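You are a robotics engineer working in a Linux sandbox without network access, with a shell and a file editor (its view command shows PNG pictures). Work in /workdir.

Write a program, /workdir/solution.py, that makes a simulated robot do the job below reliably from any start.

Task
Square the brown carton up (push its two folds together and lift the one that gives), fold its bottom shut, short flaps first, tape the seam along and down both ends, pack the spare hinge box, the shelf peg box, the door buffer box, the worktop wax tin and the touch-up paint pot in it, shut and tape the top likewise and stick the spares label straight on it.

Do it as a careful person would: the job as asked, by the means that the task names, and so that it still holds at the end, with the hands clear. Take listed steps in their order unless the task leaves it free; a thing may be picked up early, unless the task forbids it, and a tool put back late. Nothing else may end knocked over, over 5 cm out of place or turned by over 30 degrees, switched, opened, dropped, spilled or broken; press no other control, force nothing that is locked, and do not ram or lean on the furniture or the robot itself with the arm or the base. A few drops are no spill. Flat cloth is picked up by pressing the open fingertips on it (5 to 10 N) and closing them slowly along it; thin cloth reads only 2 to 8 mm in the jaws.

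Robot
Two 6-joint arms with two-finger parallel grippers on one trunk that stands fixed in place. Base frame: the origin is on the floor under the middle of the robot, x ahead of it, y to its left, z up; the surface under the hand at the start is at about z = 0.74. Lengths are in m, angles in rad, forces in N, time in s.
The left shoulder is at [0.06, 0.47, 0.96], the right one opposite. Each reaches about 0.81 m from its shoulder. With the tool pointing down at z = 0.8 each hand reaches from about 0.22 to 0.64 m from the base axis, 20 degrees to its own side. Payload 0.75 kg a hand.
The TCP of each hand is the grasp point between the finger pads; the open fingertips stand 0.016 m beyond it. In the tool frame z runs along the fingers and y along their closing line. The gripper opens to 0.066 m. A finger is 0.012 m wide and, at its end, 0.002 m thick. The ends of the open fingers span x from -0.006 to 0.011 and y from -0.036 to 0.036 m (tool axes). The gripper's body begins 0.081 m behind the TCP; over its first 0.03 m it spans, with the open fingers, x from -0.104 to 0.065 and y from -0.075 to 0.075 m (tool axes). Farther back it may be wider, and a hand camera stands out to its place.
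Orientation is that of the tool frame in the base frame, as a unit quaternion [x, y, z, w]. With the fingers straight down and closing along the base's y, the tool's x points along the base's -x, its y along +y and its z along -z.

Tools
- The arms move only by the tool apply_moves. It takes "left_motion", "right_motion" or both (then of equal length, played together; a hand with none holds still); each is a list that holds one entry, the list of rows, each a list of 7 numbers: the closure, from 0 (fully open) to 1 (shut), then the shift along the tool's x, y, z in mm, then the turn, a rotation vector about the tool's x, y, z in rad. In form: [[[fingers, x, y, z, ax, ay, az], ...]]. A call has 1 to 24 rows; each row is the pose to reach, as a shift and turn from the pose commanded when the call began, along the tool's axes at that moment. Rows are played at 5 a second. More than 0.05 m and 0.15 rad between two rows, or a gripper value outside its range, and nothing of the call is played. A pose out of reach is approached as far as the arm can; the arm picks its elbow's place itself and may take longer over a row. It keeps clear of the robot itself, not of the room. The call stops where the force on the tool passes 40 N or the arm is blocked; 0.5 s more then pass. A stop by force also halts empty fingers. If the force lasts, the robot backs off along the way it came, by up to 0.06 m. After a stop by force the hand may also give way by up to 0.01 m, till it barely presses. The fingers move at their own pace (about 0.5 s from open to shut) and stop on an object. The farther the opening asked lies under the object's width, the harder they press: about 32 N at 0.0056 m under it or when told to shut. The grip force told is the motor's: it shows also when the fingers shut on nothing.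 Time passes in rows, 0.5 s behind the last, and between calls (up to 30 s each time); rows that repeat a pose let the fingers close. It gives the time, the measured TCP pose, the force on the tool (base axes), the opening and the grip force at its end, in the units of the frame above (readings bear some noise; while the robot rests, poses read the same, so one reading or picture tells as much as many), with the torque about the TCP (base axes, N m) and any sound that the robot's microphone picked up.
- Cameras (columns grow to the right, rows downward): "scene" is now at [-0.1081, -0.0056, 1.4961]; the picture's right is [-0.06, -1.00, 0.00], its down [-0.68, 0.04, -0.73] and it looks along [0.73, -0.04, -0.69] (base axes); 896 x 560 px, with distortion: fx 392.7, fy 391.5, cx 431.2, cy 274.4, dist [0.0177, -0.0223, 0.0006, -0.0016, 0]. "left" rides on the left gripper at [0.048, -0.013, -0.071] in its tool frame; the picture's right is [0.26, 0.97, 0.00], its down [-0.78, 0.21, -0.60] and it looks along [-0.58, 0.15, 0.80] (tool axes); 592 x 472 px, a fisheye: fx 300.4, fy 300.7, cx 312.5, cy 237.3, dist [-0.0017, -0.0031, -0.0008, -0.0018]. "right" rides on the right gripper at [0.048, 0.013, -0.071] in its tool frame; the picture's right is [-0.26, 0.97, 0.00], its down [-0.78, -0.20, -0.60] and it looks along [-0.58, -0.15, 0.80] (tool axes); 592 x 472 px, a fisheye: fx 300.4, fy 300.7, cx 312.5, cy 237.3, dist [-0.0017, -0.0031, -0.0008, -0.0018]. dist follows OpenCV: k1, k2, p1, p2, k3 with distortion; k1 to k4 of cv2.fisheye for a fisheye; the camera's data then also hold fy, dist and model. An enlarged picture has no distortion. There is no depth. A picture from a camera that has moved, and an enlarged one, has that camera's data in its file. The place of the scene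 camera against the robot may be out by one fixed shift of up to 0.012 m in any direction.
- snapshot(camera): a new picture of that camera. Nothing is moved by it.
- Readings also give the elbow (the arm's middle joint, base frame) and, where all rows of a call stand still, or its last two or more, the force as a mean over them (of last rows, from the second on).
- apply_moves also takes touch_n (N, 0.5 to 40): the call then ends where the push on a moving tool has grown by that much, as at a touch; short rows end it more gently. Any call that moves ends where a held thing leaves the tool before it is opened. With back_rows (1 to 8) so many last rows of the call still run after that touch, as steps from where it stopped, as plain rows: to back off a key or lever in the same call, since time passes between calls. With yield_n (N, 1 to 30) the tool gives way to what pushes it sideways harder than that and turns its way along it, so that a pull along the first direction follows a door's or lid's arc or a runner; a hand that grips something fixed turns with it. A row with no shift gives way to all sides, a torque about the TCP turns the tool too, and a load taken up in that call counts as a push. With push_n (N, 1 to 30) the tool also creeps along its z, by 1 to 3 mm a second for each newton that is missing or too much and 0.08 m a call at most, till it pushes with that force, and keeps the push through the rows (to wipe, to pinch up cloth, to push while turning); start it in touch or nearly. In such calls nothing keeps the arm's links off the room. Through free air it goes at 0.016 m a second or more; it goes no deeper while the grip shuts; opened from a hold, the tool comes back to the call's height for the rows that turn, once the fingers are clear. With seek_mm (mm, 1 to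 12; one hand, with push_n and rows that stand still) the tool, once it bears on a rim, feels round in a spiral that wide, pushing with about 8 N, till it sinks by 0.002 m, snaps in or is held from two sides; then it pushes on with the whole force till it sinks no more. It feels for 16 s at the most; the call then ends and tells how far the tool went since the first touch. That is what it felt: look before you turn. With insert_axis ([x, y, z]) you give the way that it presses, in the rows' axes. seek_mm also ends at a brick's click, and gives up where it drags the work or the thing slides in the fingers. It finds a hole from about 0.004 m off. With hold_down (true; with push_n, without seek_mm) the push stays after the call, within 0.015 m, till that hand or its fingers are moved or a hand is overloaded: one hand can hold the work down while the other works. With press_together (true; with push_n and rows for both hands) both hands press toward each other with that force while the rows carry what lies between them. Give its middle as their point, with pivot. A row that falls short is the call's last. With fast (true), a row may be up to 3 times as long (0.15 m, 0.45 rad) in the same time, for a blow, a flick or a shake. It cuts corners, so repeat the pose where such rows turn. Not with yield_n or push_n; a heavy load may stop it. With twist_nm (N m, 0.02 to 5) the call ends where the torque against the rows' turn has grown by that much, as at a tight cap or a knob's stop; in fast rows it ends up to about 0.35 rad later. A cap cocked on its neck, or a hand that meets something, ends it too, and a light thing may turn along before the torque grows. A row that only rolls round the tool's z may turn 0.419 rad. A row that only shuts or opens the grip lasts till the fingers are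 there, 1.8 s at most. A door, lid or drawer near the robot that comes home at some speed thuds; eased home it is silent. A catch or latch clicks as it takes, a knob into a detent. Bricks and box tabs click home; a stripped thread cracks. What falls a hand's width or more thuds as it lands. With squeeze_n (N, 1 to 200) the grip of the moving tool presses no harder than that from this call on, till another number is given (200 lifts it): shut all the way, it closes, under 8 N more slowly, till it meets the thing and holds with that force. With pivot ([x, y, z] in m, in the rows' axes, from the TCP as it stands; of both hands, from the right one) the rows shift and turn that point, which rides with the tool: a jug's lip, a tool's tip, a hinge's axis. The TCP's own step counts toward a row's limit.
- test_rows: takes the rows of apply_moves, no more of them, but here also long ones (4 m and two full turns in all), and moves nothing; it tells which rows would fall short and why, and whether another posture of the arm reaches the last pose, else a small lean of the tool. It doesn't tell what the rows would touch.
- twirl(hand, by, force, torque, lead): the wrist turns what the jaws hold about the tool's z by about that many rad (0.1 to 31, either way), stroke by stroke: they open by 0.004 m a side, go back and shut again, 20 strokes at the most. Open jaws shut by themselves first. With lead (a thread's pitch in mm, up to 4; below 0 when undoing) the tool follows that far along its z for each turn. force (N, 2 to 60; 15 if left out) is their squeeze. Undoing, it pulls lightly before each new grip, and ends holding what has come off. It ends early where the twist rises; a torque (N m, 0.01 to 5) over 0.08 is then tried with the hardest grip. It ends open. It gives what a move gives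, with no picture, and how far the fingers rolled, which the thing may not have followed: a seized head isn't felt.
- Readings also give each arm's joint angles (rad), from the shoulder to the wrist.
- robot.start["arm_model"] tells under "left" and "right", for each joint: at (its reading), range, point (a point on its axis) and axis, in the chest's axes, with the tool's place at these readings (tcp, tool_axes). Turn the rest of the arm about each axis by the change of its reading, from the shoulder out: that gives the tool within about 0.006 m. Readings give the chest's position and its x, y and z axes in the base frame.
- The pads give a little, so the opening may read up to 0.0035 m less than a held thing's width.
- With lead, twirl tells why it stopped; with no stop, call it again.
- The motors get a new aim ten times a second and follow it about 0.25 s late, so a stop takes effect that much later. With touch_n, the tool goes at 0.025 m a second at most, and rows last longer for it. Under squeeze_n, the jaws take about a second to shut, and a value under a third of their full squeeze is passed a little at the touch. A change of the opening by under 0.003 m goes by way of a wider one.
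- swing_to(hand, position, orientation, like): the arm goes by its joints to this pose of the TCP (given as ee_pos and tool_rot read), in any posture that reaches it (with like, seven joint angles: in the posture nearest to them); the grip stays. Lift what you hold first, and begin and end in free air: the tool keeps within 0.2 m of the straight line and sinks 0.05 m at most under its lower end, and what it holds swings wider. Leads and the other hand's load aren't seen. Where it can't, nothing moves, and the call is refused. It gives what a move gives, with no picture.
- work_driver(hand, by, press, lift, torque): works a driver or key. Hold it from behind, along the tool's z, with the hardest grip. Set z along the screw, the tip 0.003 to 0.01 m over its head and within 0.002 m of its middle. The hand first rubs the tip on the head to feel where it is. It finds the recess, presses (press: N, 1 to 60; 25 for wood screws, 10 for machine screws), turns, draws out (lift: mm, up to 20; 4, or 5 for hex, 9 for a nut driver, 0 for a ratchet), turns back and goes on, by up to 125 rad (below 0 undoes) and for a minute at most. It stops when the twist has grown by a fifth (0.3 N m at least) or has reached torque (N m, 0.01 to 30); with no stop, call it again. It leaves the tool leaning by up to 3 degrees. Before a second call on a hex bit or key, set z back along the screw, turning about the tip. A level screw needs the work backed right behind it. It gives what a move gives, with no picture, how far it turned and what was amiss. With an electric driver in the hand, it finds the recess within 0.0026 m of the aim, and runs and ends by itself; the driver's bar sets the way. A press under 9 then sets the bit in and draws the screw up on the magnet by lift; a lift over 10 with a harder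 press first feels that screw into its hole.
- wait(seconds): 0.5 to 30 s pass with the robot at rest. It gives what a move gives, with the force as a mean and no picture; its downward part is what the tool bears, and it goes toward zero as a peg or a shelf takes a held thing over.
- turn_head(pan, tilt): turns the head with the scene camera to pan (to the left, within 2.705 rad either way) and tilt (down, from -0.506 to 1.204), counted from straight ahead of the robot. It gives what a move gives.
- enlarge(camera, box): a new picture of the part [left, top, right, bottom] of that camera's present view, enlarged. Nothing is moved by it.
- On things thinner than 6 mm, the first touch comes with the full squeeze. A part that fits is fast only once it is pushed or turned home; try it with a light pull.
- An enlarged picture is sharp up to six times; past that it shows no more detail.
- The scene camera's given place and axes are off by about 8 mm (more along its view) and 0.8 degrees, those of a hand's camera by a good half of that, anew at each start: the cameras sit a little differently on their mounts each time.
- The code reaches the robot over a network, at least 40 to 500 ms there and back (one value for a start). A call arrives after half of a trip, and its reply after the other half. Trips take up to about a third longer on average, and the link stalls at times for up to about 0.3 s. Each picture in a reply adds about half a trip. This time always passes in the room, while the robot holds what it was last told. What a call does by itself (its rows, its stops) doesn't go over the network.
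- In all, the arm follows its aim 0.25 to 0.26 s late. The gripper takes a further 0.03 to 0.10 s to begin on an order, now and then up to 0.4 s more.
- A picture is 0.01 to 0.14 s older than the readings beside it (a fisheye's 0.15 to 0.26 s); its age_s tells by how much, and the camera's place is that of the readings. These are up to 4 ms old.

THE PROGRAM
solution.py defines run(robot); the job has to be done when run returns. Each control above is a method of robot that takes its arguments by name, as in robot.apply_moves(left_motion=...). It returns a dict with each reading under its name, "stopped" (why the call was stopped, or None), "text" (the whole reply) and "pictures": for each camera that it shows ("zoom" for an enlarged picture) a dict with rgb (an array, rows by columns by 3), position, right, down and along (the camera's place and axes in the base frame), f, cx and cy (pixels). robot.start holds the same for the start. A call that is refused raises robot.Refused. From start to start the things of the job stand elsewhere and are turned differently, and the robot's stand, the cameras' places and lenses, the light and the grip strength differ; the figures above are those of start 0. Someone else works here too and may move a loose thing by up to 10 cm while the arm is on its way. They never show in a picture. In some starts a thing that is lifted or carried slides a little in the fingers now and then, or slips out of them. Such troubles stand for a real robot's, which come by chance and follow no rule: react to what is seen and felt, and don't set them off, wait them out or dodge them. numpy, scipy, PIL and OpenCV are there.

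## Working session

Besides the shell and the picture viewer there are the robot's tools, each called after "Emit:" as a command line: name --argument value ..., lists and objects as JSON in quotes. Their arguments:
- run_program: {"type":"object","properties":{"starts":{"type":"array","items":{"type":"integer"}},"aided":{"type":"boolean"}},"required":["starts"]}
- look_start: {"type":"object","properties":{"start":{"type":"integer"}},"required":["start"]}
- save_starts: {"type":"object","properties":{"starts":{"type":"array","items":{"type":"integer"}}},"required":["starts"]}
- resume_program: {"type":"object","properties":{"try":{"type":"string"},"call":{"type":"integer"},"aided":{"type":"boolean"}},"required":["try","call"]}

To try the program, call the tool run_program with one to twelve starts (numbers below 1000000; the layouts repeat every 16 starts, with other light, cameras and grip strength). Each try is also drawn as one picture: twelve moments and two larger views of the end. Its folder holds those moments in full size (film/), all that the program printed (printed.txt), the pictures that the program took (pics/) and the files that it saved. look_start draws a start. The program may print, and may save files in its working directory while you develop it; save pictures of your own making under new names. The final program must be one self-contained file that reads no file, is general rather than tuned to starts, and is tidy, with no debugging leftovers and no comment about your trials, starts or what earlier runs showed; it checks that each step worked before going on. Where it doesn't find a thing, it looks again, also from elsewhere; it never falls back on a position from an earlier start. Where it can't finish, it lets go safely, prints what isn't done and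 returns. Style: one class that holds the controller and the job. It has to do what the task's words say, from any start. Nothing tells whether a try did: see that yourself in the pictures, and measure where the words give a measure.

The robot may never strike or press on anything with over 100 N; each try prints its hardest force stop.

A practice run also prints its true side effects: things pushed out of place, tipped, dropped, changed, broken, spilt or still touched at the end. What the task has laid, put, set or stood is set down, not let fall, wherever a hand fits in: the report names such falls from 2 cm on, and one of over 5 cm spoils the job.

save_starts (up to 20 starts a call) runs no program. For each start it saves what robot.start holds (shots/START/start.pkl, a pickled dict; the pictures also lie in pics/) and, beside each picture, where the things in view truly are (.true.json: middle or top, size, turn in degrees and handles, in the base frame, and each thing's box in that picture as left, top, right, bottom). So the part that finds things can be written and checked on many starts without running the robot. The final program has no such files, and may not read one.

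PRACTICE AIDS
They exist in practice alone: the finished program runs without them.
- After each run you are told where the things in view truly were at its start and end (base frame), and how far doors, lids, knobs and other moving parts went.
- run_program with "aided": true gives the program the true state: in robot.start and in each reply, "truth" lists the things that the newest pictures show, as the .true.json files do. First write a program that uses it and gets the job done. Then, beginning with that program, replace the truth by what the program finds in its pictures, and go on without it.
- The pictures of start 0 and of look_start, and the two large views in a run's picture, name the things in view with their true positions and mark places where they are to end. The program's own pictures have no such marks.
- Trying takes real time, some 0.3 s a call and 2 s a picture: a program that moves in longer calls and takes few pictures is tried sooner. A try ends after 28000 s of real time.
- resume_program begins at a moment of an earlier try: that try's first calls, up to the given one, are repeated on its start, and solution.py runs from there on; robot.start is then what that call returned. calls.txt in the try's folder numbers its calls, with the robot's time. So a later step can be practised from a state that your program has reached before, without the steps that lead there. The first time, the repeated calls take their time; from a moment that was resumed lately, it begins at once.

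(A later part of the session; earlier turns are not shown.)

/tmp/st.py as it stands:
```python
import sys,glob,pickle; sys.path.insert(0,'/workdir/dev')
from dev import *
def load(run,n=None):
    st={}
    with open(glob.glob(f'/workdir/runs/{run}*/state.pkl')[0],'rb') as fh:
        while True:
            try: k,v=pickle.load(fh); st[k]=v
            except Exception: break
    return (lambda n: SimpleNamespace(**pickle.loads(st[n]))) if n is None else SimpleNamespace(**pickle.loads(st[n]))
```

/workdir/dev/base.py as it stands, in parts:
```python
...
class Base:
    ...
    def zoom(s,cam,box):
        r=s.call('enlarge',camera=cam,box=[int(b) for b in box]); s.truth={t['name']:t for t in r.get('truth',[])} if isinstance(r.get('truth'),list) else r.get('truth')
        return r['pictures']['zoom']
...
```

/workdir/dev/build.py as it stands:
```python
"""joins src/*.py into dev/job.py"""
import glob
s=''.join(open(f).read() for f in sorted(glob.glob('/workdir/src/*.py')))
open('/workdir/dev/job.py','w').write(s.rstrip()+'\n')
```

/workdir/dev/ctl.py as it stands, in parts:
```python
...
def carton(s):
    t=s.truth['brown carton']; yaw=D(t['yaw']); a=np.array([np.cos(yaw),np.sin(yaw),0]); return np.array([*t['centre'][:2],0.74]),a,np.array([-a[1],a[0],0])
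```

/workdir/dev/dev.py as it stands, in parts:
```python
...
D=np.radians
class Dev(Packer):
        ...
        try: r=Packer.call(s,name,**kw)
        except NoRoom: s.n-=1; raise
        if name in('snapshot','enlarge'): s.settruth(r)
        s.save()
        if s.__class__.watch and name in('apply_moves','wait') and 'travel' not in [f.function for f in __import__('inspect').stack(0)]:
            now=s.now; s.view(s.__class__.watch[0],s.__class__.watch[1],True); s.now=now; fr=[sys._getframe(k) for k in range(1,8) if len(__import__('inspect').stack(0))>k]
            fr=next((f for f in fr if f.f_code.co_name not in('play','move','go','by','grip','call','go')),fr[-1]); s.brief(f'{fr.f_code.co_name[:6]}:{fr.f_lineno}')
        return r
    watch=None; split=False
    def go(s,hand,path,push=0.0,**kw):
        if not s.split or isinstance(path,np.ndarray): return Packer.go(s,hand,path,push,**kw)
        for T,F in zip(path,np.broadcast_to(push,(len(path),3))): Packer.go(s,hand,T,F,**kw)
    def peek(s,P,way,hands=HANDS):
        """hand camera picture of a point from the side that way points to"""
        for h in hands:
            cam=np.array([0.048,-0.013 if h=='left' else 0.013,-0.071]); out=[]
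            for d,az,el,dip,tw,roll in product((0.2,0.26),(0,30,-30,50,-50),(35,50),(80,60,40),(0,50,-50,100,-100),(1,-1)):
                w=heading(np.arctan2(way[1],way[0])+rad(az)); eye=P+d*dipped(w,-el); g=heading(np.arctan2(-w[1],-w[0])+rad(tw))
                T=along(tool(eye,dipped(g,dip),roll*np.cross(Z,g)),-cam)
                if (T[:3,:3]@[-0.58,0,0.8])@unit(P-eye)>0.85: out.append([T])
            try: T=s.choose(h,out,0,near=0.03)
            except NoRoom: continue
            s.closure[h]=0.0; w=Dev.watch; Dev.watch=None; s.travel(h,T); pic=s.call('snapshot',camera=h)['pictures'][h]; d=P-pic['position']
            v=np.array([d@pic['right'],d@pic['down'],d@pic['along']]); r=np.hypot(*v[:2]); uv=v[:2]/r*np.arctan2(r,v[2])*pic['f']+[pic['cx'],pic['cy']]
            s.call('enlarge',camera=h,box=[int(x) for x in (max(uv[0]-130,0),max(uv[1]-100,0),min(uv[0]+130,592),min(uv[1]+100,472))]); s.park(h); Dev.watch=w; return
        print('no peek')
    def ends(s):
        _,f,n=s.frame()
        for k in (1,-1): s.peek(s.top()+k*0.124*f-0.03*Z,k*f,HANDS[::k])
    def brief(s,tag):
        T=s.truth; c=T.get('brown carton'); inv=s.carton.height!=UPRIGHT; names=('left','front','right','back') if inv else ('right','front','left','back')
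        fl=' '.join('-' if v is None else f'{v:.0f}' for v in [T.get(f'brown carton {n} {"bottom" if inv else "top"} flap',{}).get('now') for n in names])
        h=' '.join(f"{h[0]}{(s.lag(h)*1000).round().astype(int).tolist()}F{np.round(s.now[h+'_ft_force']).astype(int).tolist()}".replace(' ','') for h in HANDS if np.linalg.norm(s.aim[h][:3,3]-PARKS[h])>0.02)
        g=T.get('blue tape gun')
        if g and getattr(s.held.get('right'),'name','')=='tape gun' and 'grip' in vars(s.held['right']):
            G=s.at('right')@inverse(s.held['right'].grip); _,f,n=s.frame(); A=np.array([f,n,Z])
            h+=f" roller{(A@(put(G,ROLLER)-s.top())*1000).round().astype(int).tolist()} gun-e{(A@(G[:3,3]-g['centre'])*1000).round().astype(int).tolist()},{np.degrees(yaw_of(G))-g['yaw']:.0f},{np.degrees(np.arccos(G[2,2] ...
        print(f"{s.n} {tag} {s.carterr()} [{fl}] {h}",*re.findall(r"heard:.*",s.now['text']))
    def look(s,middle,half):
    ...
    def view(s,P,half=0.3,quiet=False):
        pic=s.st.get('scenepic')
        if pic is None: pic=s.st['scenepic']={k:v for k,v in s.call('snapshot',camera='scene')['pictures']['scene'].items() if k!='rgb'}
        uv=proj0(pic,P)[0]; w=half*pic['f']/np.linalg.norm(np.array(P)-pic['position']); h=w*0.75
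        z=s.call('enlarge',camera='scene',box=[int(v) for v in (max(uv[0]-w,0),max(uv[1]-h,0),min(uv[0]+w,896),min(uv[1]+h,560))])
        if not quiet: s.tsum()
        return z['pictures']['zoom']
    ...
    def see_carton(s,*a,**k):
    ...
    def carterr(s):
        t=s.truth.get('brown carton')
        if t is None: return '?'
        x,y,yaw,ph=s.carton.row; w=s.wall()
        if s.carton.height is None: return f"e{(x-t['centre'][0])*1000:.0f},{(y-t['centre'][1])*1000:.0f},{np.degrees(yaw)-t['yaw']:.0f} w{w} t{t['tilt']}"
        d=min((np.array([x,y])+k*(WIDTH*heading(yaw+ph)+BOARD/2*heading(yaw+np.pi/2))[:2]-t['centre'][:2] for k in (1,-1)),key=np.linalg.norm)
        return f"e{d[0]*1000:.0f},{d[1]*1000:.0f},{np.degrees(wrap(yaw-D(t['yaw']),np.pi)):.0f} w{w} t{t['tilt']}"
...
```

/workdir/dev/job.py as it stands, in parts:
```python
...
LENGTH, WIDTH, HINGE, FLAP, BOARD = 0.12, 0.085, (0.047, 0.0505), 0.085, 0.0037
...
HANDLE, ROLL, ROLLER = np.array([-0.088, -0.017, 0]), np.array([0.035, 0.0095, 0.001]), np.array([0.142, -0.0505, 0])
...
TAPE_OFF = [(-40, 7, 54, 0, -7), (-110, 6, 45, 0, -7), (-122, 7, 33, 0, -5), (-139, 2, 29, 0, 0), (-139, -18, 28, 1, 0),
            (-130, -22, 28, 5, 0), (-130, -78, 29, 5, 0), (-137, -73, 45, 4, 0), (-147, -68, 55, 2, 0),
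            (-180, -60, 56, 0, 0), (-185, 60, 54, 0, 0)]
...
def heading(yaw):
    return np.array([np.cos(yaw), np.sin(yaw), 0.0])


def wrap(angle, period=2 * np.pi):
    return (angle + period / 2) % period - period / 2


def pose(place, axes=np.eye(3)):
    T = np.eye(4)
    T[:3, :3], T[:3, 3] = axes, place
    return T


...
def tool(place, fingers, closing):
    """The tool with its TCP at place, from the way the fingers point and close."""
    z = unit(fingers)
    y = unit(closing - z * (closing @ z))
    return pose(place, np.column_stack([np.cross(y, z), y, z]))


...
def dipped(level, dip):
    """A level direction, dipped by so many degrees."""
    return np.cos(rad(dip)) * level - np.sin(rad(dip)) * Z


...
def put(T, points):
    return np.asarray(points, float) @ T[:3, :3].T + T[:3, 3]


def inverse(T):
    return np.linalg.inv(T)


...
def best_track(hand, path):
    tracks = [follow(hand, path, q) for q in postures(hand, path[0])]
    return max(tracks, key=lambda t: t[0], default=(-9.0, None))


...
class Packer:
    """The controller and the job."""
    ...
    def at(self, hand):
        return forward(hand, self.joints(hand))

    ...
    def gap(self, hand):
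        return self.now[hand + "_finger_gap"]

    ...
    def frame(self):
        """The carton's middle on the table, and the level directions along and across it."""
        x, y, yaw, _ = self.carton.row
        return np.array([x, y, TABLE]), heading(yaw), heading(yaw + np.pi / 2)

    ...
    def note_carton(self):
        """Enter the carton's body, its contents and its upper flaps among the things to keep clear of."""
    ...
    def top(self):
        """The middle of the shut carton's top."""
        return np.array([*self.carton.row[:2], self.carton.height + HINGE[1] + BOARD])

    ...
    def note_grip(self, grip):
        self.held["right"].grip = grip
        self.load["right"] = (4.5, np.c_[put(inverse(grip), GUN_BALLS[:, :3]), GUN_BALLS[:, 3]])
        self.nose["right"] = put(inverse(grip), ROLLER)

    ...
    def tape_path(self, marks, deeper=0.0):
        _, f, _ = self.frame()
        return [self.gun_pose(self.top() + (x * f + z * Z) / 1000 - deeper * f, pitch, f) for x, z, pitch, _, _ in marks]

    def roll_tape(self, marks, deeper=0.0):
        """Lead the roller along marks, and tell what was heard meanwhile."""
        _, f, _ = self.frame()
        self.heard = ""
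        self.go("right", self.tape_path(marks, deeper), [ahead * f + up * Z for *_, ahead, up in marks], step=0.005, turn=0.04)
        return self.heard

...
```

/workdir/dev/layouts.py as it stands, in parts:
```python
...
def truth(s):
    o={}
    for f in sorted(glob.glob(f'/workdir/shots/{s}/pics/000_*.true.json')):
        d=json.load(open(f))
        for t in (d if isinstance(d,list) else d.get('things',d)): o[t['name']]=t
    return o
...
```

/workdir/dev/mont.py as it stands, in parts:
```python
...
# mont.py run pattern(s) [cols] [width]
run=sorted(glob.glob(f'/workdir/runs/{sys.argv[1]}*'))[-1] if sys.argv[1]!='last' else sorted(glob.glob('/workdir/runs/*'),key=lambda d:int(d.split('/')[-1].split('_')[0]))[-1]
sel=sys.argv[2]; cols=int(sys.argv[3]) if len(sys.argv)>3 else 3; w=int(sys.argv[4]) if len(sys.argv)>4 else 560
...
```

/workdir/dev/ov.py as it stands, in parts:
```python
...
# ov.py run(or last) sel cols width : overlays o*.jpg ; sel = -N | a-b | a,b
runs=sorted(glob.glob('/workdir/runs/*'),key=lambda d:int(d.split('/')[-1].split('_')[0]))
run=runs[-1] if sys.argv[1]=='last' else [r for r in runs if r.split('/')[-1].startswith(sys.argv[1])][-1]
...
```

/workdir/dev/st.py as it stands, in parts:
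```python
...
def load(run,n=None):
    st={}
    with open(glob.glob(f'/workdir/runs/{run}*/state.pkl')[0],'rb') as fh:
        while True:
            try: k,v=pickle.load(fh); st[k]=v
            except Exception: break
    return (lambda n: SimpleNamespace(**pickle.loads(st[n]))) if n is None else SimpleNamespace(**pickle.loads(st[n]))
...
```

Emit:
resume_program --try "104_start13" --call 410 --aided true

```text
start 13: the program ran to its end; ended at 1001 s after 52 calls; force stops 0; side effects: none; picture: runs/107_start13/film.png
truly, at the start (base frame, m): brown carton middle [0.487, -0.142, 0.742], turned -112.0 degrees; spare hinge box middle [0.392, 0.192, 0.757], turned 100.0 degrees; brown carton inside top [0.445, -0.126, 0.828], turned -112.0 degrees; shelf peg box middle [0.338, 0.027, 0.753], turned -52.0 degrees; door buffer box middle [0.494, 0.179, 0.755], turned -62.0 degrees; worktop wax tin middle [0.37, 0.286, 0.753], turned -118.0 degrees; touch-up paint pot middle [0.48, 0.069, 0.765], turned -167.0 degrees; spares label middle [0.609, 0.121, 0.815], turned -94.0 degrees; brown carton left bottom flap middle [0.416, -0.076, 0.749], turned to 0.0 degrees (shut 90.0, open 0.0); brown carton front bottom flap middle [0.399, -0.107, 0.742], turned to 0.0 degrees (shut 90.0, open 0.0); brown carton back bottom flap middle [0.337, -0.265, 0.752], turned to 0.0 degrees (shut 90.0, open 0.0); brown carton left wall middle [0.499, -0.109, 0.749], turned to 2.0 degrees (shut 90.0, open 0.0); label feeder middle [0.635, 0.119, 0.777], turned -94.0 degrees; brown carton back wall middle [0.424, -0.3, 0.752], turned to 178.0 degrees (shut 90.0, open 0.0); brown carton left top flap middle [0.583, -0.143, 0.749], turned to 0.0 degrees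 (shut 90.0, open 0.0); brown carton front top flap middle [0.574, -0.177, 0.742], turned to 0.0 degrees (shut 90.0, open 0.0)
truly, at the end (base frame, m): brown carton middle [0.34, -0.097, 0.876], turned -132.0 degrees; spare hinge box middle [0.392, 0.192, 0.757], turned 100.0 degrees; brown carton inside top [0.404, -0.156, 0.921], turned -132.0 degrees; shelf peg box middle [0.46, 0.38, 0.753], turned -134.0 degrees; door buffer box middle [0.494, 0.179, 0.755], turned -62.0 degrees; worktop wax tin middle [0.37, 0.286, 0.753], turned -118.0 degrees; touch-up paint pot middle [0.561, 0.278, 0.765], turned -169.0 degrees; spares label middle [0.609, 0.121, 0.815], turned -94.0 degrees
truly, parts that move: brown carton left bottom flap turns from 90 (shut) to 0 (open) degrees: 0 at the start, 0 to 92.5 on the way, 90.4 at the end; brown carton front bottom flap turns from 90 (shut) to 0 (open) degrees: 0 at the start, 0 to 90.4 on the way, 90.3 at the end; brown carton back bottom flap turns from 90 (shut) to 0 (open) degrees: 0 at the start, 0 to 90.5 on the way, 90.3 at the end; brown carton left wall turns from 90 (shut) to 0 (open) degrees: 2 at the start, 2 to 88.7 on the way, 88.7 at the end; brown carton back wall turns from 90 (shut) to 0 (open) degrees: 178 at the start, 91.3 to 178 on the way, 91.3 at the end; brown carton left top flap turns from 90 (shut) to 0 (open) degrees: 0 at the start, 0 to 0 on the way, 0 at the end; brown carton front top flap turns from 90 (shut) to 0 (open) degrees: 0 at the start, 0 to 1.8 on the way, 1.5 at the end; brown carton right bottom flap turns from 90 (shut) to 0 (open) degrees: 95.2 at the start, 95.2 to 95.2 on the way, 95.2 at the end
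[411] C 0.403 -0.159 48 89 f0.32 e1,-2,-0 w88.7 t90 |90/92 90/88 90/95 90/90
414 roll_t:1695 e1,-2,-0 w88.7 t90 [92 88 95 90] l[-1,3,-2]F[0,-2,15] r[2,1,-12]F[6,3,-2] roller[122,0,-24] gun-e[-4,2,-2],-1,-1
416 roll_t:1695 e1,-2,-0 w88.7 t90 [92 88 95 90] l[-1,3,-2]F[0,-2,16] r[-1,-1,-8]F[6,4,-3] roller[122,2,-19] gun-e[-5,3,-2],-1,-0
418 roll_t:1695 e1,-2,-0 w88.7 t90 [92 88 95 90] l[-1,3,-2]F[0,-1,15] r[0,-1,-7]F[6,5,-2] roller[119,0,-18] gun-e[-6,2,-1],-1,-1
420 roll_t:1695 e1,-2,-0 w88.7 t90 [92 88 95 90] l[-1,3,-2]F[-1,-1,15] r[0,1,-6]F[8,7,-3] roller[116,1,-16] gun-e[-8,2,0],-1,-1 heard: rip
422 roll_t:1695 e1,-2,-0 w88.7 t90 [92 90 95 90] l[-1,3,-2]F[-1,-1,15] r[0,1,1]F[4,4,3] roller[38,1,9] gun-e[-7,1,0],-2,-1 heard: rip, rip
424 tape_s:1717 e1,-2,-0 w88.7 t90 [92 90 95 90] l[2,-1,6]F[1,0,0] r[-1,1,2]F[1,2,5] roller[36,2,9] gun-e[-7,1,1],-1,0
426 tape_s:1718 e1,-2,-0 w88.7 t90 [92 90 95 90] l[2,4,-1]F[1,-1,17] r[-1,0,2]F[2,1,4] roller[36,1,9] gun-e[-7,1,1],-1,0
428 roll_t:1695 e1,-2,-0 w88.7 t90 [92 90 95 90] l[2,4,-1]F[1,-2,18] r[93,105,-54]F[2,1,3] roller[-43,3,6] gun-e[-6,1,0],-1,0 heard: rip, rip, rip, rip
430 roll_t:1695 e1,-2,-0 w88.7 t90 [92 90 95 90] l[2,4,-1]F[0,-1,18] r[19,23,-84]F[2,1,0] roller[-115,2,3] gun-e[-6,0,-2],-1,-1 heard: rip, rip, rip, rip
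432 roll_t:1695 e1,-2,-0 w88.7 t90 [92 90 95 90] l[2,5,-2]F[0,-1,18] r[-12,-15,-156]F[-2,-2,-2] roller[-127,0,-29] gun-e[-3,-1,11],-1,1
434 roll_t:1695 e1,-2,-0 w88.7 t90 [92 90 95 90] l[2,5,-2]F[1,-1,18] r[20,20,-142]F[-1,0,-6] roller[-133,-1,-68] gun-e[1,0,12],-1,1
436 roll_t:1695 e1,-2,-0 w88.7 t90 [92 90 95 90] l[2,5,-2]F[0,-1,18] r[4,4,-57]F[-1,1,-6] roller[-183,-2,1] gun-e[2,0,10],-2,1
438 roll_t:1695 e1,-2,-0 w88.7 t90 [92 90 95 90] l[2,5,-2]F[0,-1,18] r[3,0,-1]F[0,1,-6] roller[-184,-1,58] gun-e[2,0,11],-2,0
440 tape_s:1720 e0,-2,-0 w88.7 t90 [91 90 95 90] l[1,0,1]F[2,-3,0] r[3,-1,-1]F[0,1,-6] roller[-185,-1,58] gun-e[2,0,11],-1,0
[453] C 0.403 -0.159 48 88 f0.34 e0,-2,0 wNone t90 |90/- 90/- 90/- 90/-
TROUBLE tape_seam the tape does not lie along the seam [('tape_seam', 1726)]
[453]  | l [0.3   0.499 1.082] e[-0.4 -0.7  1.8] 0.5d F[ 1. -0.  0.] g65.8 | r [ 0.261 -0.66   1.101] e[1.2 0.1 1.3] 0.1d F[ 0.  0. -2.] g65.8
```

```bash
cd /workdir; python3 - <<'E'
import cv2,glob,numpy as np
d=glob.glob('runs/107*')[0]
fs=sorted(glob.glob(d+'/pics/*zoom.png'),key=lambda f:int(f.split('/')[-1].split('_')[0]))
out=[]
for i,f in enumerate(fs):
    if i not in (1,4,5,9,10,11,12,13,len(fs)-4,len(fs)-3,len(fs)-2,len(fs)-1): continue
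    a=cv2.imread(f)
    if i<6: a=a[40:340,130:505]
    elif i<14: a=a[230:630,380:880]
    a=(255*(a/255.)**0.75).astype(np.uint8)
    a=cv2.resize(a,(400,320),interpolation=cv2.INTER_AREA); cv2.putText(a,f.split('/')[-1][:3],(4,16),0,0.5,(0,255,255),2); out.append(a)
cv2.imwrite('tmp/m.png',np.vstack([np.hstack(out[i:i+4]) for i in (0,4,8)])); print(len(fs))
E
```

```text
20
```

View /workdir/tmp/m.png

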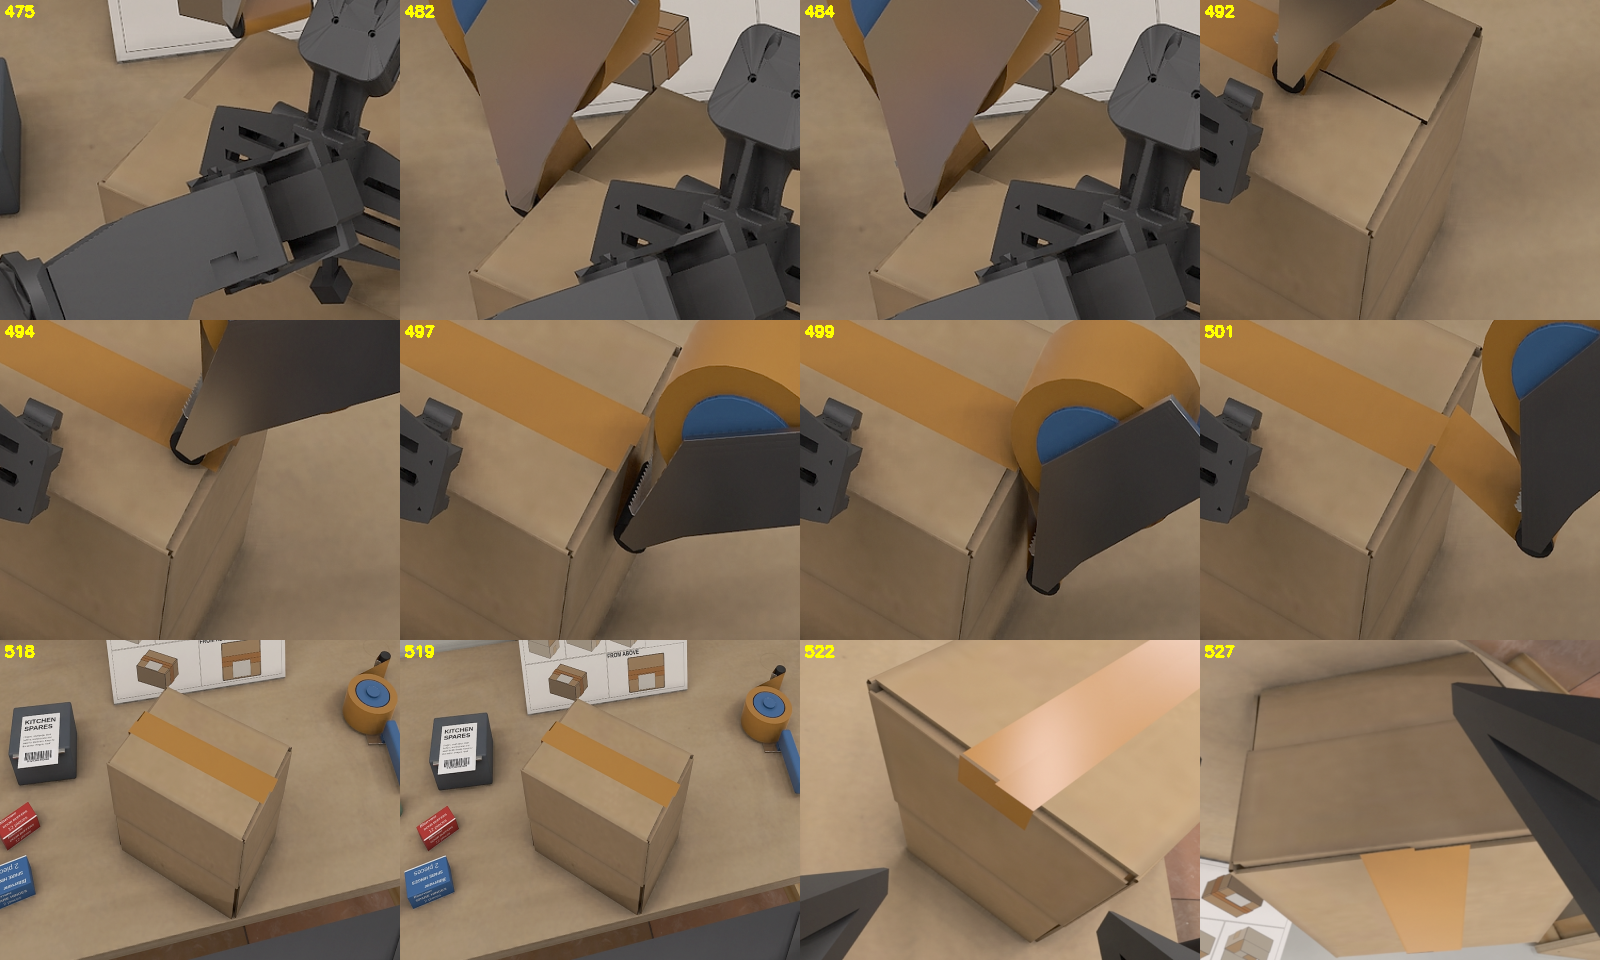

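```bash
cd /workdir; python3 - <<'E'
p='/workdir/dev/dev.py'; s=open(p).read()
a=s.index("            G=s.at('right')@inverse(s.held['right'].grip); _,f,n"); b=s.index('        print(f"{s.n} {tag} {s.carterr()}')
s=s[:a]+"            h=h[h.index('r['):]+' '+s.rollers()\n"+s[b:]
s=s.replace('''    watch=None; split=False
''','''    watch=None; split=False
    def gun_truth(s):
        t=s.truth.get('blue tape gun'); G0=s.at('right')@inverse(s.held['right'].grip)
        if not t or 'handles' not in t: return None
        c=np.array(t['centre']); h=np.array(t['handles'][0])
        def res(x):
            R=Rotation.from_rotvec(x).as_matrix()@G0[:3,:3]
            return np.r_[(R@[-0.0943,-0.0168,-0.004]-(h-c))/0.0005,wrap(np.arctan2(R[1,0],R[0,0])-D(t['yaw']))/0.008*np.hypot(R[0,0],R[1,0]),(np.arccos(np.clip(R[2,2],-1,1))-D(t['tilt']))/0.008]
        return pose(c,Rotation.from_rotvec(least_squares(res,np.zeros(3)).x).as_matrix()@G0[:3,:3])
    def rollers(s):
        _,f,n=s.frame(); A=np.array([f,n,Z]); o=''; O=s.top(); t=s.truth.get('brown carton')
        for tag,G in (('est',s.at('right')@inverse(s.held['right'].grip)),('true',s.gun_truth())):
            if G is None: continue
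            if tag=='true' and t:
                f=min((k*heading(D(t['yaw'])) for k in (1,-1)),key=lambda v:-v@f); n=np.cross(Z,f); A=np.array([f,n,Z]); c=np.array(t['centre'])
                O=min((c+k*(WIDTH+BOARD/2)*n for k in (1,-1)),key=lambda v:np.linalg.norm(v-O)); O[2]=s.top()[2]
            o+=f"{tag}{(A@(put(G,ROLLER)-O)*1000).round().astype(int).tolist()}p{np.degrees(np.arctan2(-G[2,0],G[:3,0]@f)):.0f}w{np.degrees(G[:3,2]@f):.0f},{np.degrees(G[2,2]):.0f} ".replace(', ',',')
        return o+f"g{s.gap('right')*1000:.1f}"
''')
open(p,'w').write(s)
E
cat > solution.py <<'E'
import sys; sys.path.insert(0,'/workdir/dev')
from dev import *
def run(robot):
    s=Dev(robot,('107_start13',426)); _,f,n=s.frame(); P=s.top()-0.13*f-0.03*Z
    def st(tag,marks):
        h=s.roll_tape(marks); now=s.now; s.view(P,0.1,True); s.now=now; print(s.n,tag,s.rollers(),np.round(np.array([f,n,Z])@s.now['right_ft_force']),s.carterr()[:9],h)
    st('top',TAPE_OFF[:2]); st('corner',TAPE_OFF[2:5])
    for x in (-130,-120,-110):
        st('press',[(x,-22,26,5,0)]); st('down',[(x,-55,26,5,0)]); st('back',[(-165,-55,26,0,0)]); s.roll_tape([(-145,-22,26,0,0)])
E
```

```text
(no output)
```

Emit:
resume_program --try "107_start13" --call 426 --aided true

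```text
start 13: the program ran to its end; ended at 966 s after 26 calls; force stops 0; side effects: spares carton front bottom is still touched; spares gun is still touched; picture: runs/108_start13/film.png
truly, at the start (base frame, m): brown carton middle [0.487, -0.142, 0.742], turned -112.0 degrees; spare hinge box middle [0.392, 0.192, 0.757], turned 100.0 degrees; brown carton inside top [0.445, -0.126, 0.828], turned -112.0 degrees; shelf peg box middle [0.338, 0.027, 0.753], turned -52.0 degrees; door buffer box middle [0.494, 0.179, 0.755], turned -62.0 degrees; worktop wax tin middle [0.37, 0.286, 0.753], turned -118.0 degrees; touch-up paint pot middle [0.48, 0.069, 0.765], turned -167.0 degrees; spares label middle [0.609, 0.121, 0.815], turned -94.0 degrees; brown carton left bottom flap middle [0.416, -0.076, 0.749], turned to 0.0 degrees (shut 90.0, open 0.0); brown carton front bottom flap middle [0.399, -0.107, 0.742], turned to 0.0 degrees (shut 90.0, open 0.0); brown carton back bottom flap middle [0.337, -0.265, 0.752], turned to 0.0 degrees (shut 90.0, open 0.0); brown carton left wall middle [0.499, -0.109, 0.749], turned to 2.0 degrees (shut 90.0, open 0.0); label feeder middle [0.635, 0.119, 0.777], turned -94.0 degrees; brown carton back wall middle [0.424, -0.3, 0.752], turned to 178.0 degrees (shut 90.0, open 0.0); brown carton left top flap middle [0.583, -0.143, 0.749], turned to 0.0 degrees (shut 90.0, open 0.0); brown carton front top flap middle [0.574, -0.177, 0.742], turned to 0.0 degrees (shut 90.0, open 0.0)
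truly, at the end (base frame, m): brown carton middle [0.344, -0.093, 0.876], turned -131.0 degrees; spare hinge box middle [0.392, 0.192, 0.757], turned 100.0 degrees; brown carton inside top [0.409, -0.15, 0.921], turned -131.0 degrees; shelf peg box middle [0.46, 0.38, 0.753], turned -134.0 degrees; door buffer box middle [0.494, 0.179, 0.755], turned -62.0 degrees; worktop wax tin middle [0.37, 0.286, 0.753], turned -118.0 degrees; touch-up paint pot middle [0.561, 0.278, 0.765], turned -169.0 degrees; spares label middle [0.609, 0.121, 0.815], turned -94.0 degrees; brown carton front bottom flap middle [0.376, -0.121, 0.927], turned to 90.4 degrees (shut 90.0, open 0.0); brown carton back bottom flap middle [0.439, -0.182, 0.927], turned to 90.2 degrees (shut 90.0, open 0.0); blue tape gun middle [0.237, -0.346, 1.001], turned 47.0 degrees; brown carton right bottom flap middle [0.356, -0.211, 0.919], turned to 95.2 degrees (shut 90.0, open 0.0); brown carton back wall middle [0.472, -0.21, 0.876], turned to 91.3 degrees (shut 90.0, open 0.0); brown carton right wall middle [0.327, -0.243, 0.876], turned to 88.7 degrees (shut 90.0, open 0.0); brown carton front top flap middle [0.345, -0.093, 0.783], turned to 1.4 degrees (shut 90.0, open 0.0); brown carton right top flap middle [0.327, -0.243, 0.786], turned to 0.0 degrees (shut 90.0, open 0.0)
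truly, parts that move: brown carton left bottom flap turns from 90 (shut) to 0 (open) degrees: 0 at the start, 0 to 92.5 on the way, 92.2 at the end; brown carton front bottom flap turns from 90 (shut) to 0 (open) degrees: 0 at the start, 0 to 90.4 on the way, 90.4 at the end; brown carton back bottom flap turns from 90 (shut) to 0 (open) degrees: 0 at the start, 0 to 90.5 on the way, 90.2 at the end; brown carton left wall turns from 90 (shut) to 0 (open) degrees: 2 at the start, 2 to 88.7 on the way, 88.7 at the end; brown carton back wall turns from 90 (shut) to 0 (open) degrees: 178 at the start, 91.3 to 178 on the way, 91.3 at the end; brown carton left top flap turns from 90 (shut) to 0 (open) degrees: 0 at the start, 0 to 0 on the way, 0 at the end; brown carton front top flap turns from 90 (shut) to 0 (open) degrees: 0 at the start, 0 to 1.8 on the way, 1.4 at the end; brown carton right bottom flap turns from 90 (shut) to 0 (open) degrees: 95.2 at the start, 95.2 to 95.2 on the way, 95.2 at the end
429 top est[-111,3,4]p45w0,-0 true[-97,5,11]p40w3,-1 g22.5 [1. 0. 2.] e1,-2,-0  heard: rip, rip, rip, ripheard: rip, rip, rip
431 corner est[-138,1,-18]p28w0,-1 true[-139,-1,-23]p29w2,1 g21.6 [ 0.  0. -3.] e1,-2,-0  heard: rip
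433 press est[-129,1,-19]p26w1,0 true[-139,1,-37]p30w3,1 g22.5 [-4. -1. -2.] e1,-2,-0  
435 down est[-127,2,-50]p25w1,-0 true[-139,3,-72]p31w4,2 g22.8 [-1. -0. -2.] e1,-2,-0  
437 back est[-165,2,-52]p26w0,-1 true[-178,4,-74]p32w4,1 g22.8 [ 2.  1. -5.] e1,-2,-0  
440 press est[-121,2,-22]p26w0,1 true[-138,0,-50]p34w1,0 g24.1 [-7. -0. -2.] e1,-2,-0  heard: rip
442 down est[-120,2,-54]p26w0,-0 true[-137,1,-81]p33w-0,-2 g24.1 [-6. -0. -1.] e0,-2,-0  
444 back est[-165,2,-55]p26w0,-0 true[-181,1,-80]p33w0,-2 g24.1 [ 1.  2. -4.] e0,-2,-0  
447 press est[-114,3,-27]p27w0,0 true[-137,0,-55]p35w1,-1 g24.2 [-9. -0. -4.] e-2,-5,-0 
449 down est[-112,6,-56]p26w1,-1 true[-137,6,-82]p34w-0,-2 g24.2 [-9.  0.  0.] e-4,-6,-1 
451 back est[-164,3,-53]p26w0,-0 true[-189,6,-79]p33w-1,-2 g23.8 [ 1.  0. -5.] e-4,-6,-1
```

```bash
cd /workdir; cat > dev/mg.py <<'E'
import cv2,glob,numpy as np,sys
# mg.py run first last cols w : gamma-lifted montage of zoom pictures (python slice)
runs=sorted(glob.glob('/workdir/runs/*'),key=lambda d:int(d.split('/')[-1].split('_')[0]))
d=runs[-1] if sys.argv[1]=='last' else glob.glob(f'/workdir/runs/{sys.argv[1]}*')[0]
fs=sorted(glob.glob(d+'/pics/*zoom.png'),key=lambda f:int(f.split('/')[-1].split('_')[0]))
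fs=eval('fs['+sys.argv[2]+']') if ':' in sys.argv[2] else [fs[int(k)] for k in sys.argv[2].split(',')]; cols=int(sys.argv[3]); w=int(sys.argv[4]); h=w*3//4; out=[]
for f in fs:
    a=(255*(cv2.imread(f)/255.)**0.7).astype(np.uint8); k=min(w/a.shape[1],h/a.shape[0]); a=cv2.resize(a,None,fx=k,fy=k,interpolation=cv2.INTER_AREA)[:h,:w]
    b=np.zeros((h,w,3),np.uint8); b[:a.shape[0],:a.shape[1]]=a; cv2.putText(b,f.split('/')[-1].split('_')[0],(4,16),0,0.5,(0,255,255),2); out.append(b)
out+=[0*out[0]]*(-len(out)%cols)
cv2.imwrite('/workdir/tmp/m.png',np.vstack([np.hstack(out[i:i+cols]) for i in range(0,len(out),cols)])); print(d,len(fs))
E
python3 dev/mg.py last 1: 5 320
```

```text
/workdir/runs/108_start13 11
```

View /workdir/tmp/m.png

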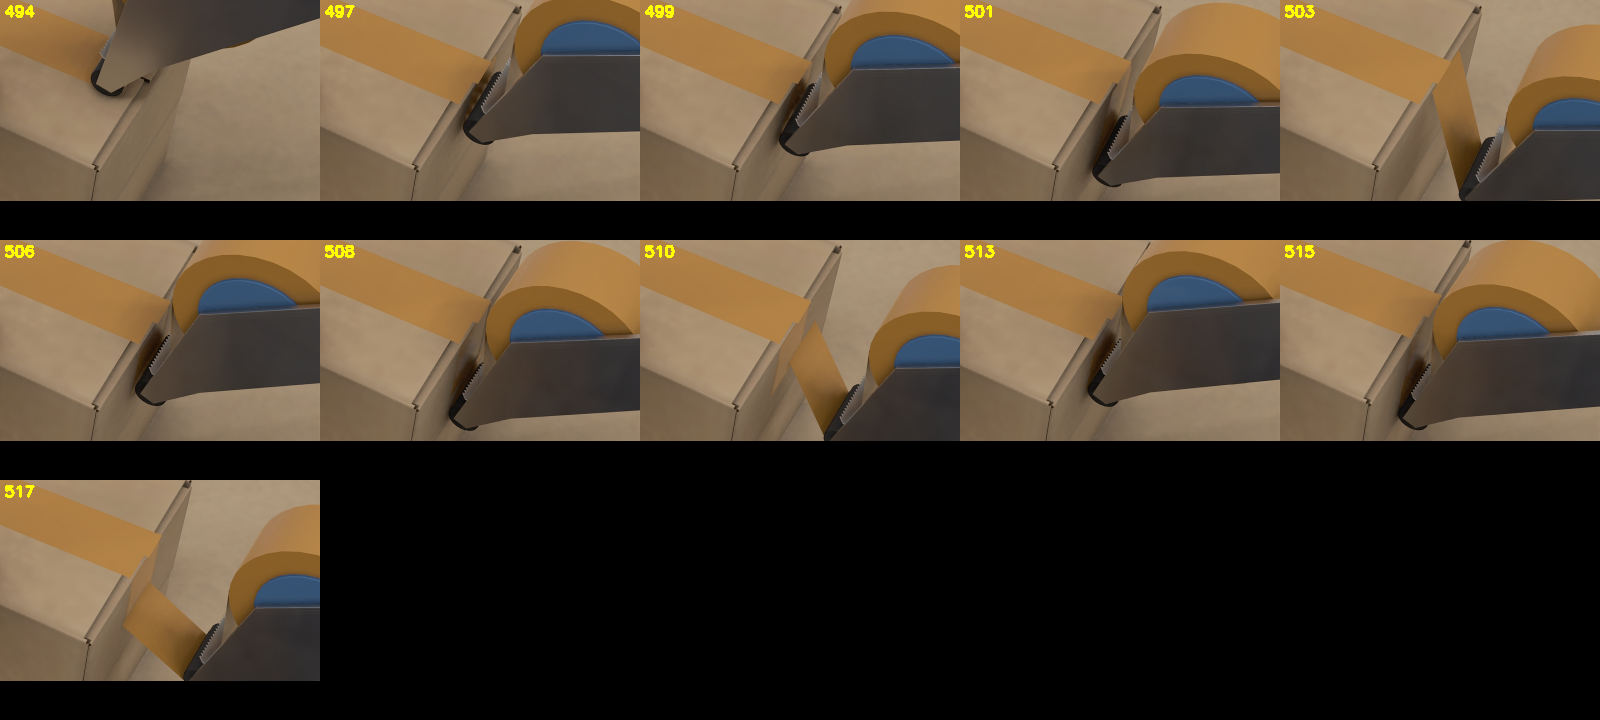

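```bash
cd /workdir; cat > solution.py <<'E'
import sys; sys.path.insert(0,'/workdir/dev')
from dev import *
def run(robot):
    s=Dev(robot,('108_start13',451)); s.see_carton(0.01,3); _,f,n=s.frame(); P=s.top()-0.15*f-0.04*Z
    s.go('left',s.aim['left'],push=-25*Z)
    def st(tag,marks,step=0.005):
        s.heard=''; s.go('right',s.tape_path(marks),[a*f+u*Z for *_,a,u in marks],step=step,turn=0.04*step/0.005); h=s.heard.replace('heard: ',' ')
        now=s.now; s.view(P,0.1,True); s.now=now; print(s.n,tag,s.rollers().split(' ',1)[1],np.round(np.array([f,n,Z])@s.now['right_ft_force']),s.carterr()[:7],h); return 'snap' in h
    def attach():
        s.roll_tape([(-160,-15,26,0,0),(-116,-15,26,5,0)]); st('att',[(-116,-45,26,5,0)])
    for p in (40,52,64):
        if st('A',[(-155,-58,p,0,0)]): attach(); break
    else:
        st('A2',[(-150,-85,64,0,0)]) and attach()
    st('C0',[(-140,-45,26,0,0)])
    if st('C',[(-190,-45,26,0,0)],0.04): attach()
    else: attach()
    for x,p in ((-120,34),(-124,42),(-130,50),(-138,58),(-160,58)):
        if st('B',[(x,-50,p,3,0)]): break
    st('off',[(-190,-40,50,0,0)])
E
```

```text
(no output)
```

Emit:
resume_program --try "108_start13" --call 451 --aided true

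```text
start 13: the program ran to its end; ended at 1005 s after 29 calls; force stops 0; side effects: spares carton front bottom is still touched; spares gun is still touched; picture: runs/109_start13/film.png
truly, at the start (base frame, m): brown carton middle [0.487, -0.142, 0.742], turned -112.0 degrees; spare hinge box middle [0.392, 0.192, 0.757], turned 100.0 degrees; brown carton inside top [0.445, -0.126, 0.828], turned -112.0 degrees; shelf peg box middle [0.338, 0.027, 0.753], turned -52.0 degrees; door buffer box middle [0.494, 0.179, 0.755], turned -62.0 degrees; worktop wax tin middle [0.37, 0.286, 0.753], turned -118.0 degrees; touch-up paint pot middle [0.48, 0.069, 0.765], turned -167.0 degrees; spares label middle [0.609, 0.121, 0.815], turned -94.0 degrees; brown carton left bottom flap middle [0.416, -0.076, 0.749], turned to 0.0 degrees (shut 90.0, open 0.0); brown carton front bottom flap middle [0.399, -0.107, 0.742], turned to 0.0 degrees (shut 90.0, open 0.0); brown carton back bottom flap middle [0.337, -0.265, 0.752], turned to 0.0 degrees (shut 90.0, open 0.0); brown carton left wall middle [0.499, -0.109, 0.749], turned to 2.0 degrees (shut 90.0, open 0.0); label feeder middle [0.635, 0.119, 0.777], turned -94.0 degrees; brown carton back wall middle [0.424, -0.3, 0.752], turned to 178.0 degrees (shut 90.0, open 0.0); brown carton left top flap middle [0.583, -0.143, 0.749], turned to 0.0 degrees (shut 90.0, open 0.0); brown carton front top flap middle [0.574, -0.177, 0.742], turned to 0.0 degrees (shut 90.0, open 0.0)
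truly, at the end (base frame, m): brown carton middle [0.348, -0.087, 0.876], turned -131.0 degrees; spare hinge box middle [0.392, 0.192, 0.757], turned 100.0 degrees; brown carton inside top [0.414, -0.143, 0.921], turned -131.0 degrees; shelf peg box middle [0.46, 0.38, 0.753], turned -134.0 degrees; door buffer box middle [0.494, 0.179, 0.755], turned -62.0 degrees; worktop wax tin middle [0.37, 0.286, 0.753], turned -118.0 degrees; touch-up paint pot middle [0.561, 0.278, 0.765], turned -169.0 degrees; spares label middle [0.609, 0.121, 0.815], turned -94.0 degrees; brown carton front bottom flap middle [0.381, -0.115, 0.927], turned to 90.4 degrees (shut 90.0, open 0.0); brown carton back bottom flap middle [0.445, -0.175, 0.927], turned to 89.9 degrees (shut 90.0, open 0.0); blue tape gun middle [0.247, -0.338, 1.022], turned 48.0 degrees; brown carton right bottom flap middle [0.362, -0.205, 0.919], turned to 95.1 degrees (shut 90.0, open 0.0); brown carton right wall middle [0.334, -0.237, 0.876], turned to 88.7 degrees (shut 90.0, open 0.0); brown carton back wall middle [0.478, -0.203, 0.876], turned to 91.3 degrees (shut 90.0, open 0.0); brown carton front top flap middle [0.349, -0.087, 0.783], turned to 1.6 degrees (shut 90.0, open 0.0); brown carton right top flap middle [0.333, -0.237, 0.786], turned to 0.0 degrees (shut 90.0, open 0.0)
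truly, parts that move: brown carton left bottom flap turns from 90 (shut) to 0 (open) degrees: 0 at the start, 0 to 92.2 on the way, 92.2 at the end; brown carton front bottom flap turns from 90 (shut) to 0 (open) degrees: 0 at the start, 0 to 90.4 on the way, 90.4 at the end; brown carton back bottom flap turns from 90 (shut) to 0 (open) degrees: 0 at the start, 0 to 90.5 on the way, 89.9 at the end; brown carton left wall turns from 90 (shut) to 0 (open) degrees: 2 at the start, 2 to 88.7 on the way, 88.7 at the end; brown carton back wall turns from 90 (shut) to 0 (open) degrees: 178 at the start, 91.3 to 178 on the way, 91.3 at the end; brown carton left top flap turns from 90 (shut) to 0 (open) degrees: 0 at the start, 0 to 0 on the way, 0 at the end; brown carton front top flap turns from 90 (shut) to 0 (open) degrees: 0 at the start, 0 to 1.7 on the way, 1.6 at the end; brown carton right bottom flap turns from 90 (shut) to 0 (open) degrees: 95.2 at the start, 95.1 to 95.2 on the way, 95.1 at the end
[452] C 0.409 -0.153 48 89 f0.32 e1,-2,0 w88.7 t90 |90/92 90/90 90/95 90/90
455 A true[-177,-6,-80]p48w1,0 g23.8 [-1.  1. -5.] e1,-2,0 
457 A true[-180,-10,-76]p60w1,0 g23.8 [-1.  2. -5.] e1,-2,0 
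459 A true[-177,-2,-71]p71w9,-1 g23.1 [-2.  1. -6.] e1,-2,0 
461 A2 true[-189,-4,-91]p72w3,0 g23.6 [-14.  -1.  12.] e-3,-7, 
463 C0 true[-163,4,-69]p33w1,-1 g23.4 [ 2. -1. -3.] e-3,-7, 
465 C true[-211,4,-66]p32w1,-1 g23.4 [ 1. -1. -4.] e-3,-7, 
468 att true[-136,0,-66]p32w2,0 g23.3 [-5.  0. -1.] e-3,-7, 
470 B true[-142,-4,-67]p40w2,1 g23.4 [-1.  1. -4.] e-3,-7, 
472 B true[-148,-8,-68]p49w2,1 g23.3 [-1.  1. -5.] e-3,-7, 
474 B true[-152,-7,-63]p56w3,1 g23.3 [-2.  1. -5.] e-3,-7, 
476 B true[-163,-7,-60]p64w4,1 g23.3 [-2.  1. -5.] e-3,-7, 
478 B true[-184,-6,-57]p64w4,1 g23.3 [ 2. -1. -4.] e-3,-7, 
480 off true[-220,-1,-54]p57w2,0 g23.3 [ 2. -2. -3.] e-3,-7,  snap
```

```bash
cd /workdir; export OMP_NUM_THREADS=1; cat > /tmp/sw3.py <<'E'
import sys; sys.path.insert(0,'/workdir/dev')
from st import *
st=load('104',411)
s=Packer.__new__(Packer); s.__dict__.update(st.__dict__)
M=[(175,50,60,0,0),(156,20,66,0,0),(154,-45,76,0,0),(122,-45,77,0,0),(122,-10,70,0,0),(128,18,58,0,0),(108,8,56,0,0),(35,7,64,0,0)]
O=[(-40,7,54,0,0),(-110,6,45,0,0),(-139,2,29,0,0),(-114,-20,26,0,0),(-114,-45,26,0,0),(-160,-40,45,0,0),(-230,30,50,0,0)]
for yaw in (30,40,47,55,65):
 for x,y in ((0.41,-0.145),(0.39,-0.17),(0.39,-0.2),(0.41,-0.2),(0.41,-0.24),(0.37,-0.145)):
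  s.carton.row=np.array([x,y,rad(yaw),np.pi/2]); o=''
  for h in (INVERTED,UPRIGHT):
    s.carton.height=h; s.note_carton(); o+=' |'
    for dip in (31,41,51):
      s.note_grip(tool(GUN_GRIP,dipped(X,dip),Y)); o+=' '+'/'.join(f"{max(best_track('right',s.tape_path(m))[0],-.99)*100:3.0f}" for m in (M,O))
  _,f,n=s.frame(); s.carton.height=INVERTED
  l=max(best_track('left',[tip(s.top()-0.05*f+0.01*-n,dipped(-n,33),r*np.cross(Z,-n))])[0] for r in (1,-1))
  print(yaw,x,y,o,f'left {l:.2f}')
E
python3 /tmp/sw3.py; ls runs/*/pics/*zoom.png | wc -l; ls tmp | head -50 | tr '\n' ' '
```

```text
30 0.41 -0.145  | -99/-62 -99/ 18 -99/ 17 |  -2/-99   5/ -6   8/  2 left 0.45
30 0.39 -0.17  | -99/-99 -99/-52  -6/-32 |  43/-99  45/-99  46/-19 left 0.39
30 0.39 -0.2  |   5/-63  13/-56  19/-47 |  56/-43  57/-37  57/-28 left 0.23
30 0.41 -0.2  | -99/-49 -99/-35 -99/-30 |  39/-33  40/-19  39/-13 left 0.16
30 0.41 -0.24  |   0/-44   5/-40   9/-39 |  54/-23  53/-18  51/-16 left -9.00
30 0.37 -0.145  | -99/-99  -2/-99  12/-35 |  47/-99  51/-99  53/-99 left 0.51
40 0.41 -0.145  | -99/  6 -99/  1 -99/ -3 | -99/  7 -99/ 16 -99/ 14 left 0.39
40 0.39 -0.17  | -99/-23 -99/-22 -99/-23 |  25/ -6  22/ -3  19/ -3 left 0.30
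40 0.39 -0.2  | -99/-28 -99/-29 -99/-30 |  42/ -8  39/ -7  36/ -7 left -0.13
40 0.41 -0.2  | -99/-17 -99/-19 -99/-22 |  21/  3  15/  2   8/ -0 left -9.00
40 0.41 -0.24  | -99/-21 -99/-24 -99/-29 |  42/  2  37/ -1  31/ -4 left -9.00
40 0.37 -0.145  | -99/-33 -99/-25 -99/-23 |  29/-18  29/ -9  27/ -6 left 0.44
47 0.41 -0.145  | -99/  5 -99/ -1 -99/ -7 | -99/ 23 -99/ 18 -99/ 13 left 0.32
47 0.39 -0.17  | -99/-12 -99/-16 -99/-20 |   9/  8  -3/  6 -99/  2 left 0.21
47 0.39 -0.2  | -99/-17 -99/-21 -99/-26 |  32/  5  26/  2  17/ -2 left -9.00
47 0.41 -0.2  | -99/ -9 -99/-15 -99/-21 |   5/ 12 -99/  8 -99/  2 left -9.00
47 0.41 -0.24  | -99/-14 -99/-20 -99/-27 |  34/  9  24/  4  12/ -2 left -9.00
47 0.37 -0.145  | -99/-15 -99/-17 -99/-20 |  14/  3   8/  3  -2/  1 left 0.38
55 0.41 -0.145  | -99/  5 -99/ -4 -99/-11 | -99/ 25 -99/ 18 -99/ 10 left 0.20
55 0.39 -0.17  | -99/ -6 -99/-13 -99/-20 | -99/ 16 -99/ 10 -99/  3 left -9.00
55 0.39 -0.2  | -99/-11 -99/-18 -99/-25 |  21/ 12   6/  6 -99/ -1 left -9.00
55 0.41 -0.2  | -99/ -6 -99/-14 -99/-22 | -99/ 17 -99/  9 -99/  1 left -9.00
55 0.41 -0.24  | -99/-11 -99/-20 -99/-28 |  25/ 13   7/  5 -99/ -3 left -9.00
55 0.37 -0.145  | -99/ -7 -99/-13 -99/-19 | -99/ 14 -99/  9 -99/  4 left 0.28
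65 0.41 -0.145  | -99/  2 -99/ -9 -99/-19 | -99/ 23 -99/ 13 -99/  3 left -9.00
65 0.39 -0.17  | -99/ -6 -99/-15 -99/-24 | -99/ 17 -99/  8 -99/ -1 left -9.00
65 0.39 -0.2  | -99/-10 -99/-20 -99/-29 |   7/ 13 -99/  4 -99/ -5 left -9.00
65 0.41 -0.2  | -99/ -8 -99/-18 -99/-28 | -99/ 15 -99/  5 -99/ -4 left -9.00
65 0.41 -0.24  | -99/-14 -99/-24 -99/-34 |  15/ 10 -99/  0 -99/-10 left -9.00
65 0.37 -0.145  | -99/ -4 -99/-13 -99/-21 | -99/ 18 -99/ 10 -99/  2 left -9.00
1508
a.png b.png cal_070_start13.pkl cal_071_start3.pkl dry m.png m0.png m1.png m2.png m3.png t.py x_070_start13.npy x_071_start3.npy 
```

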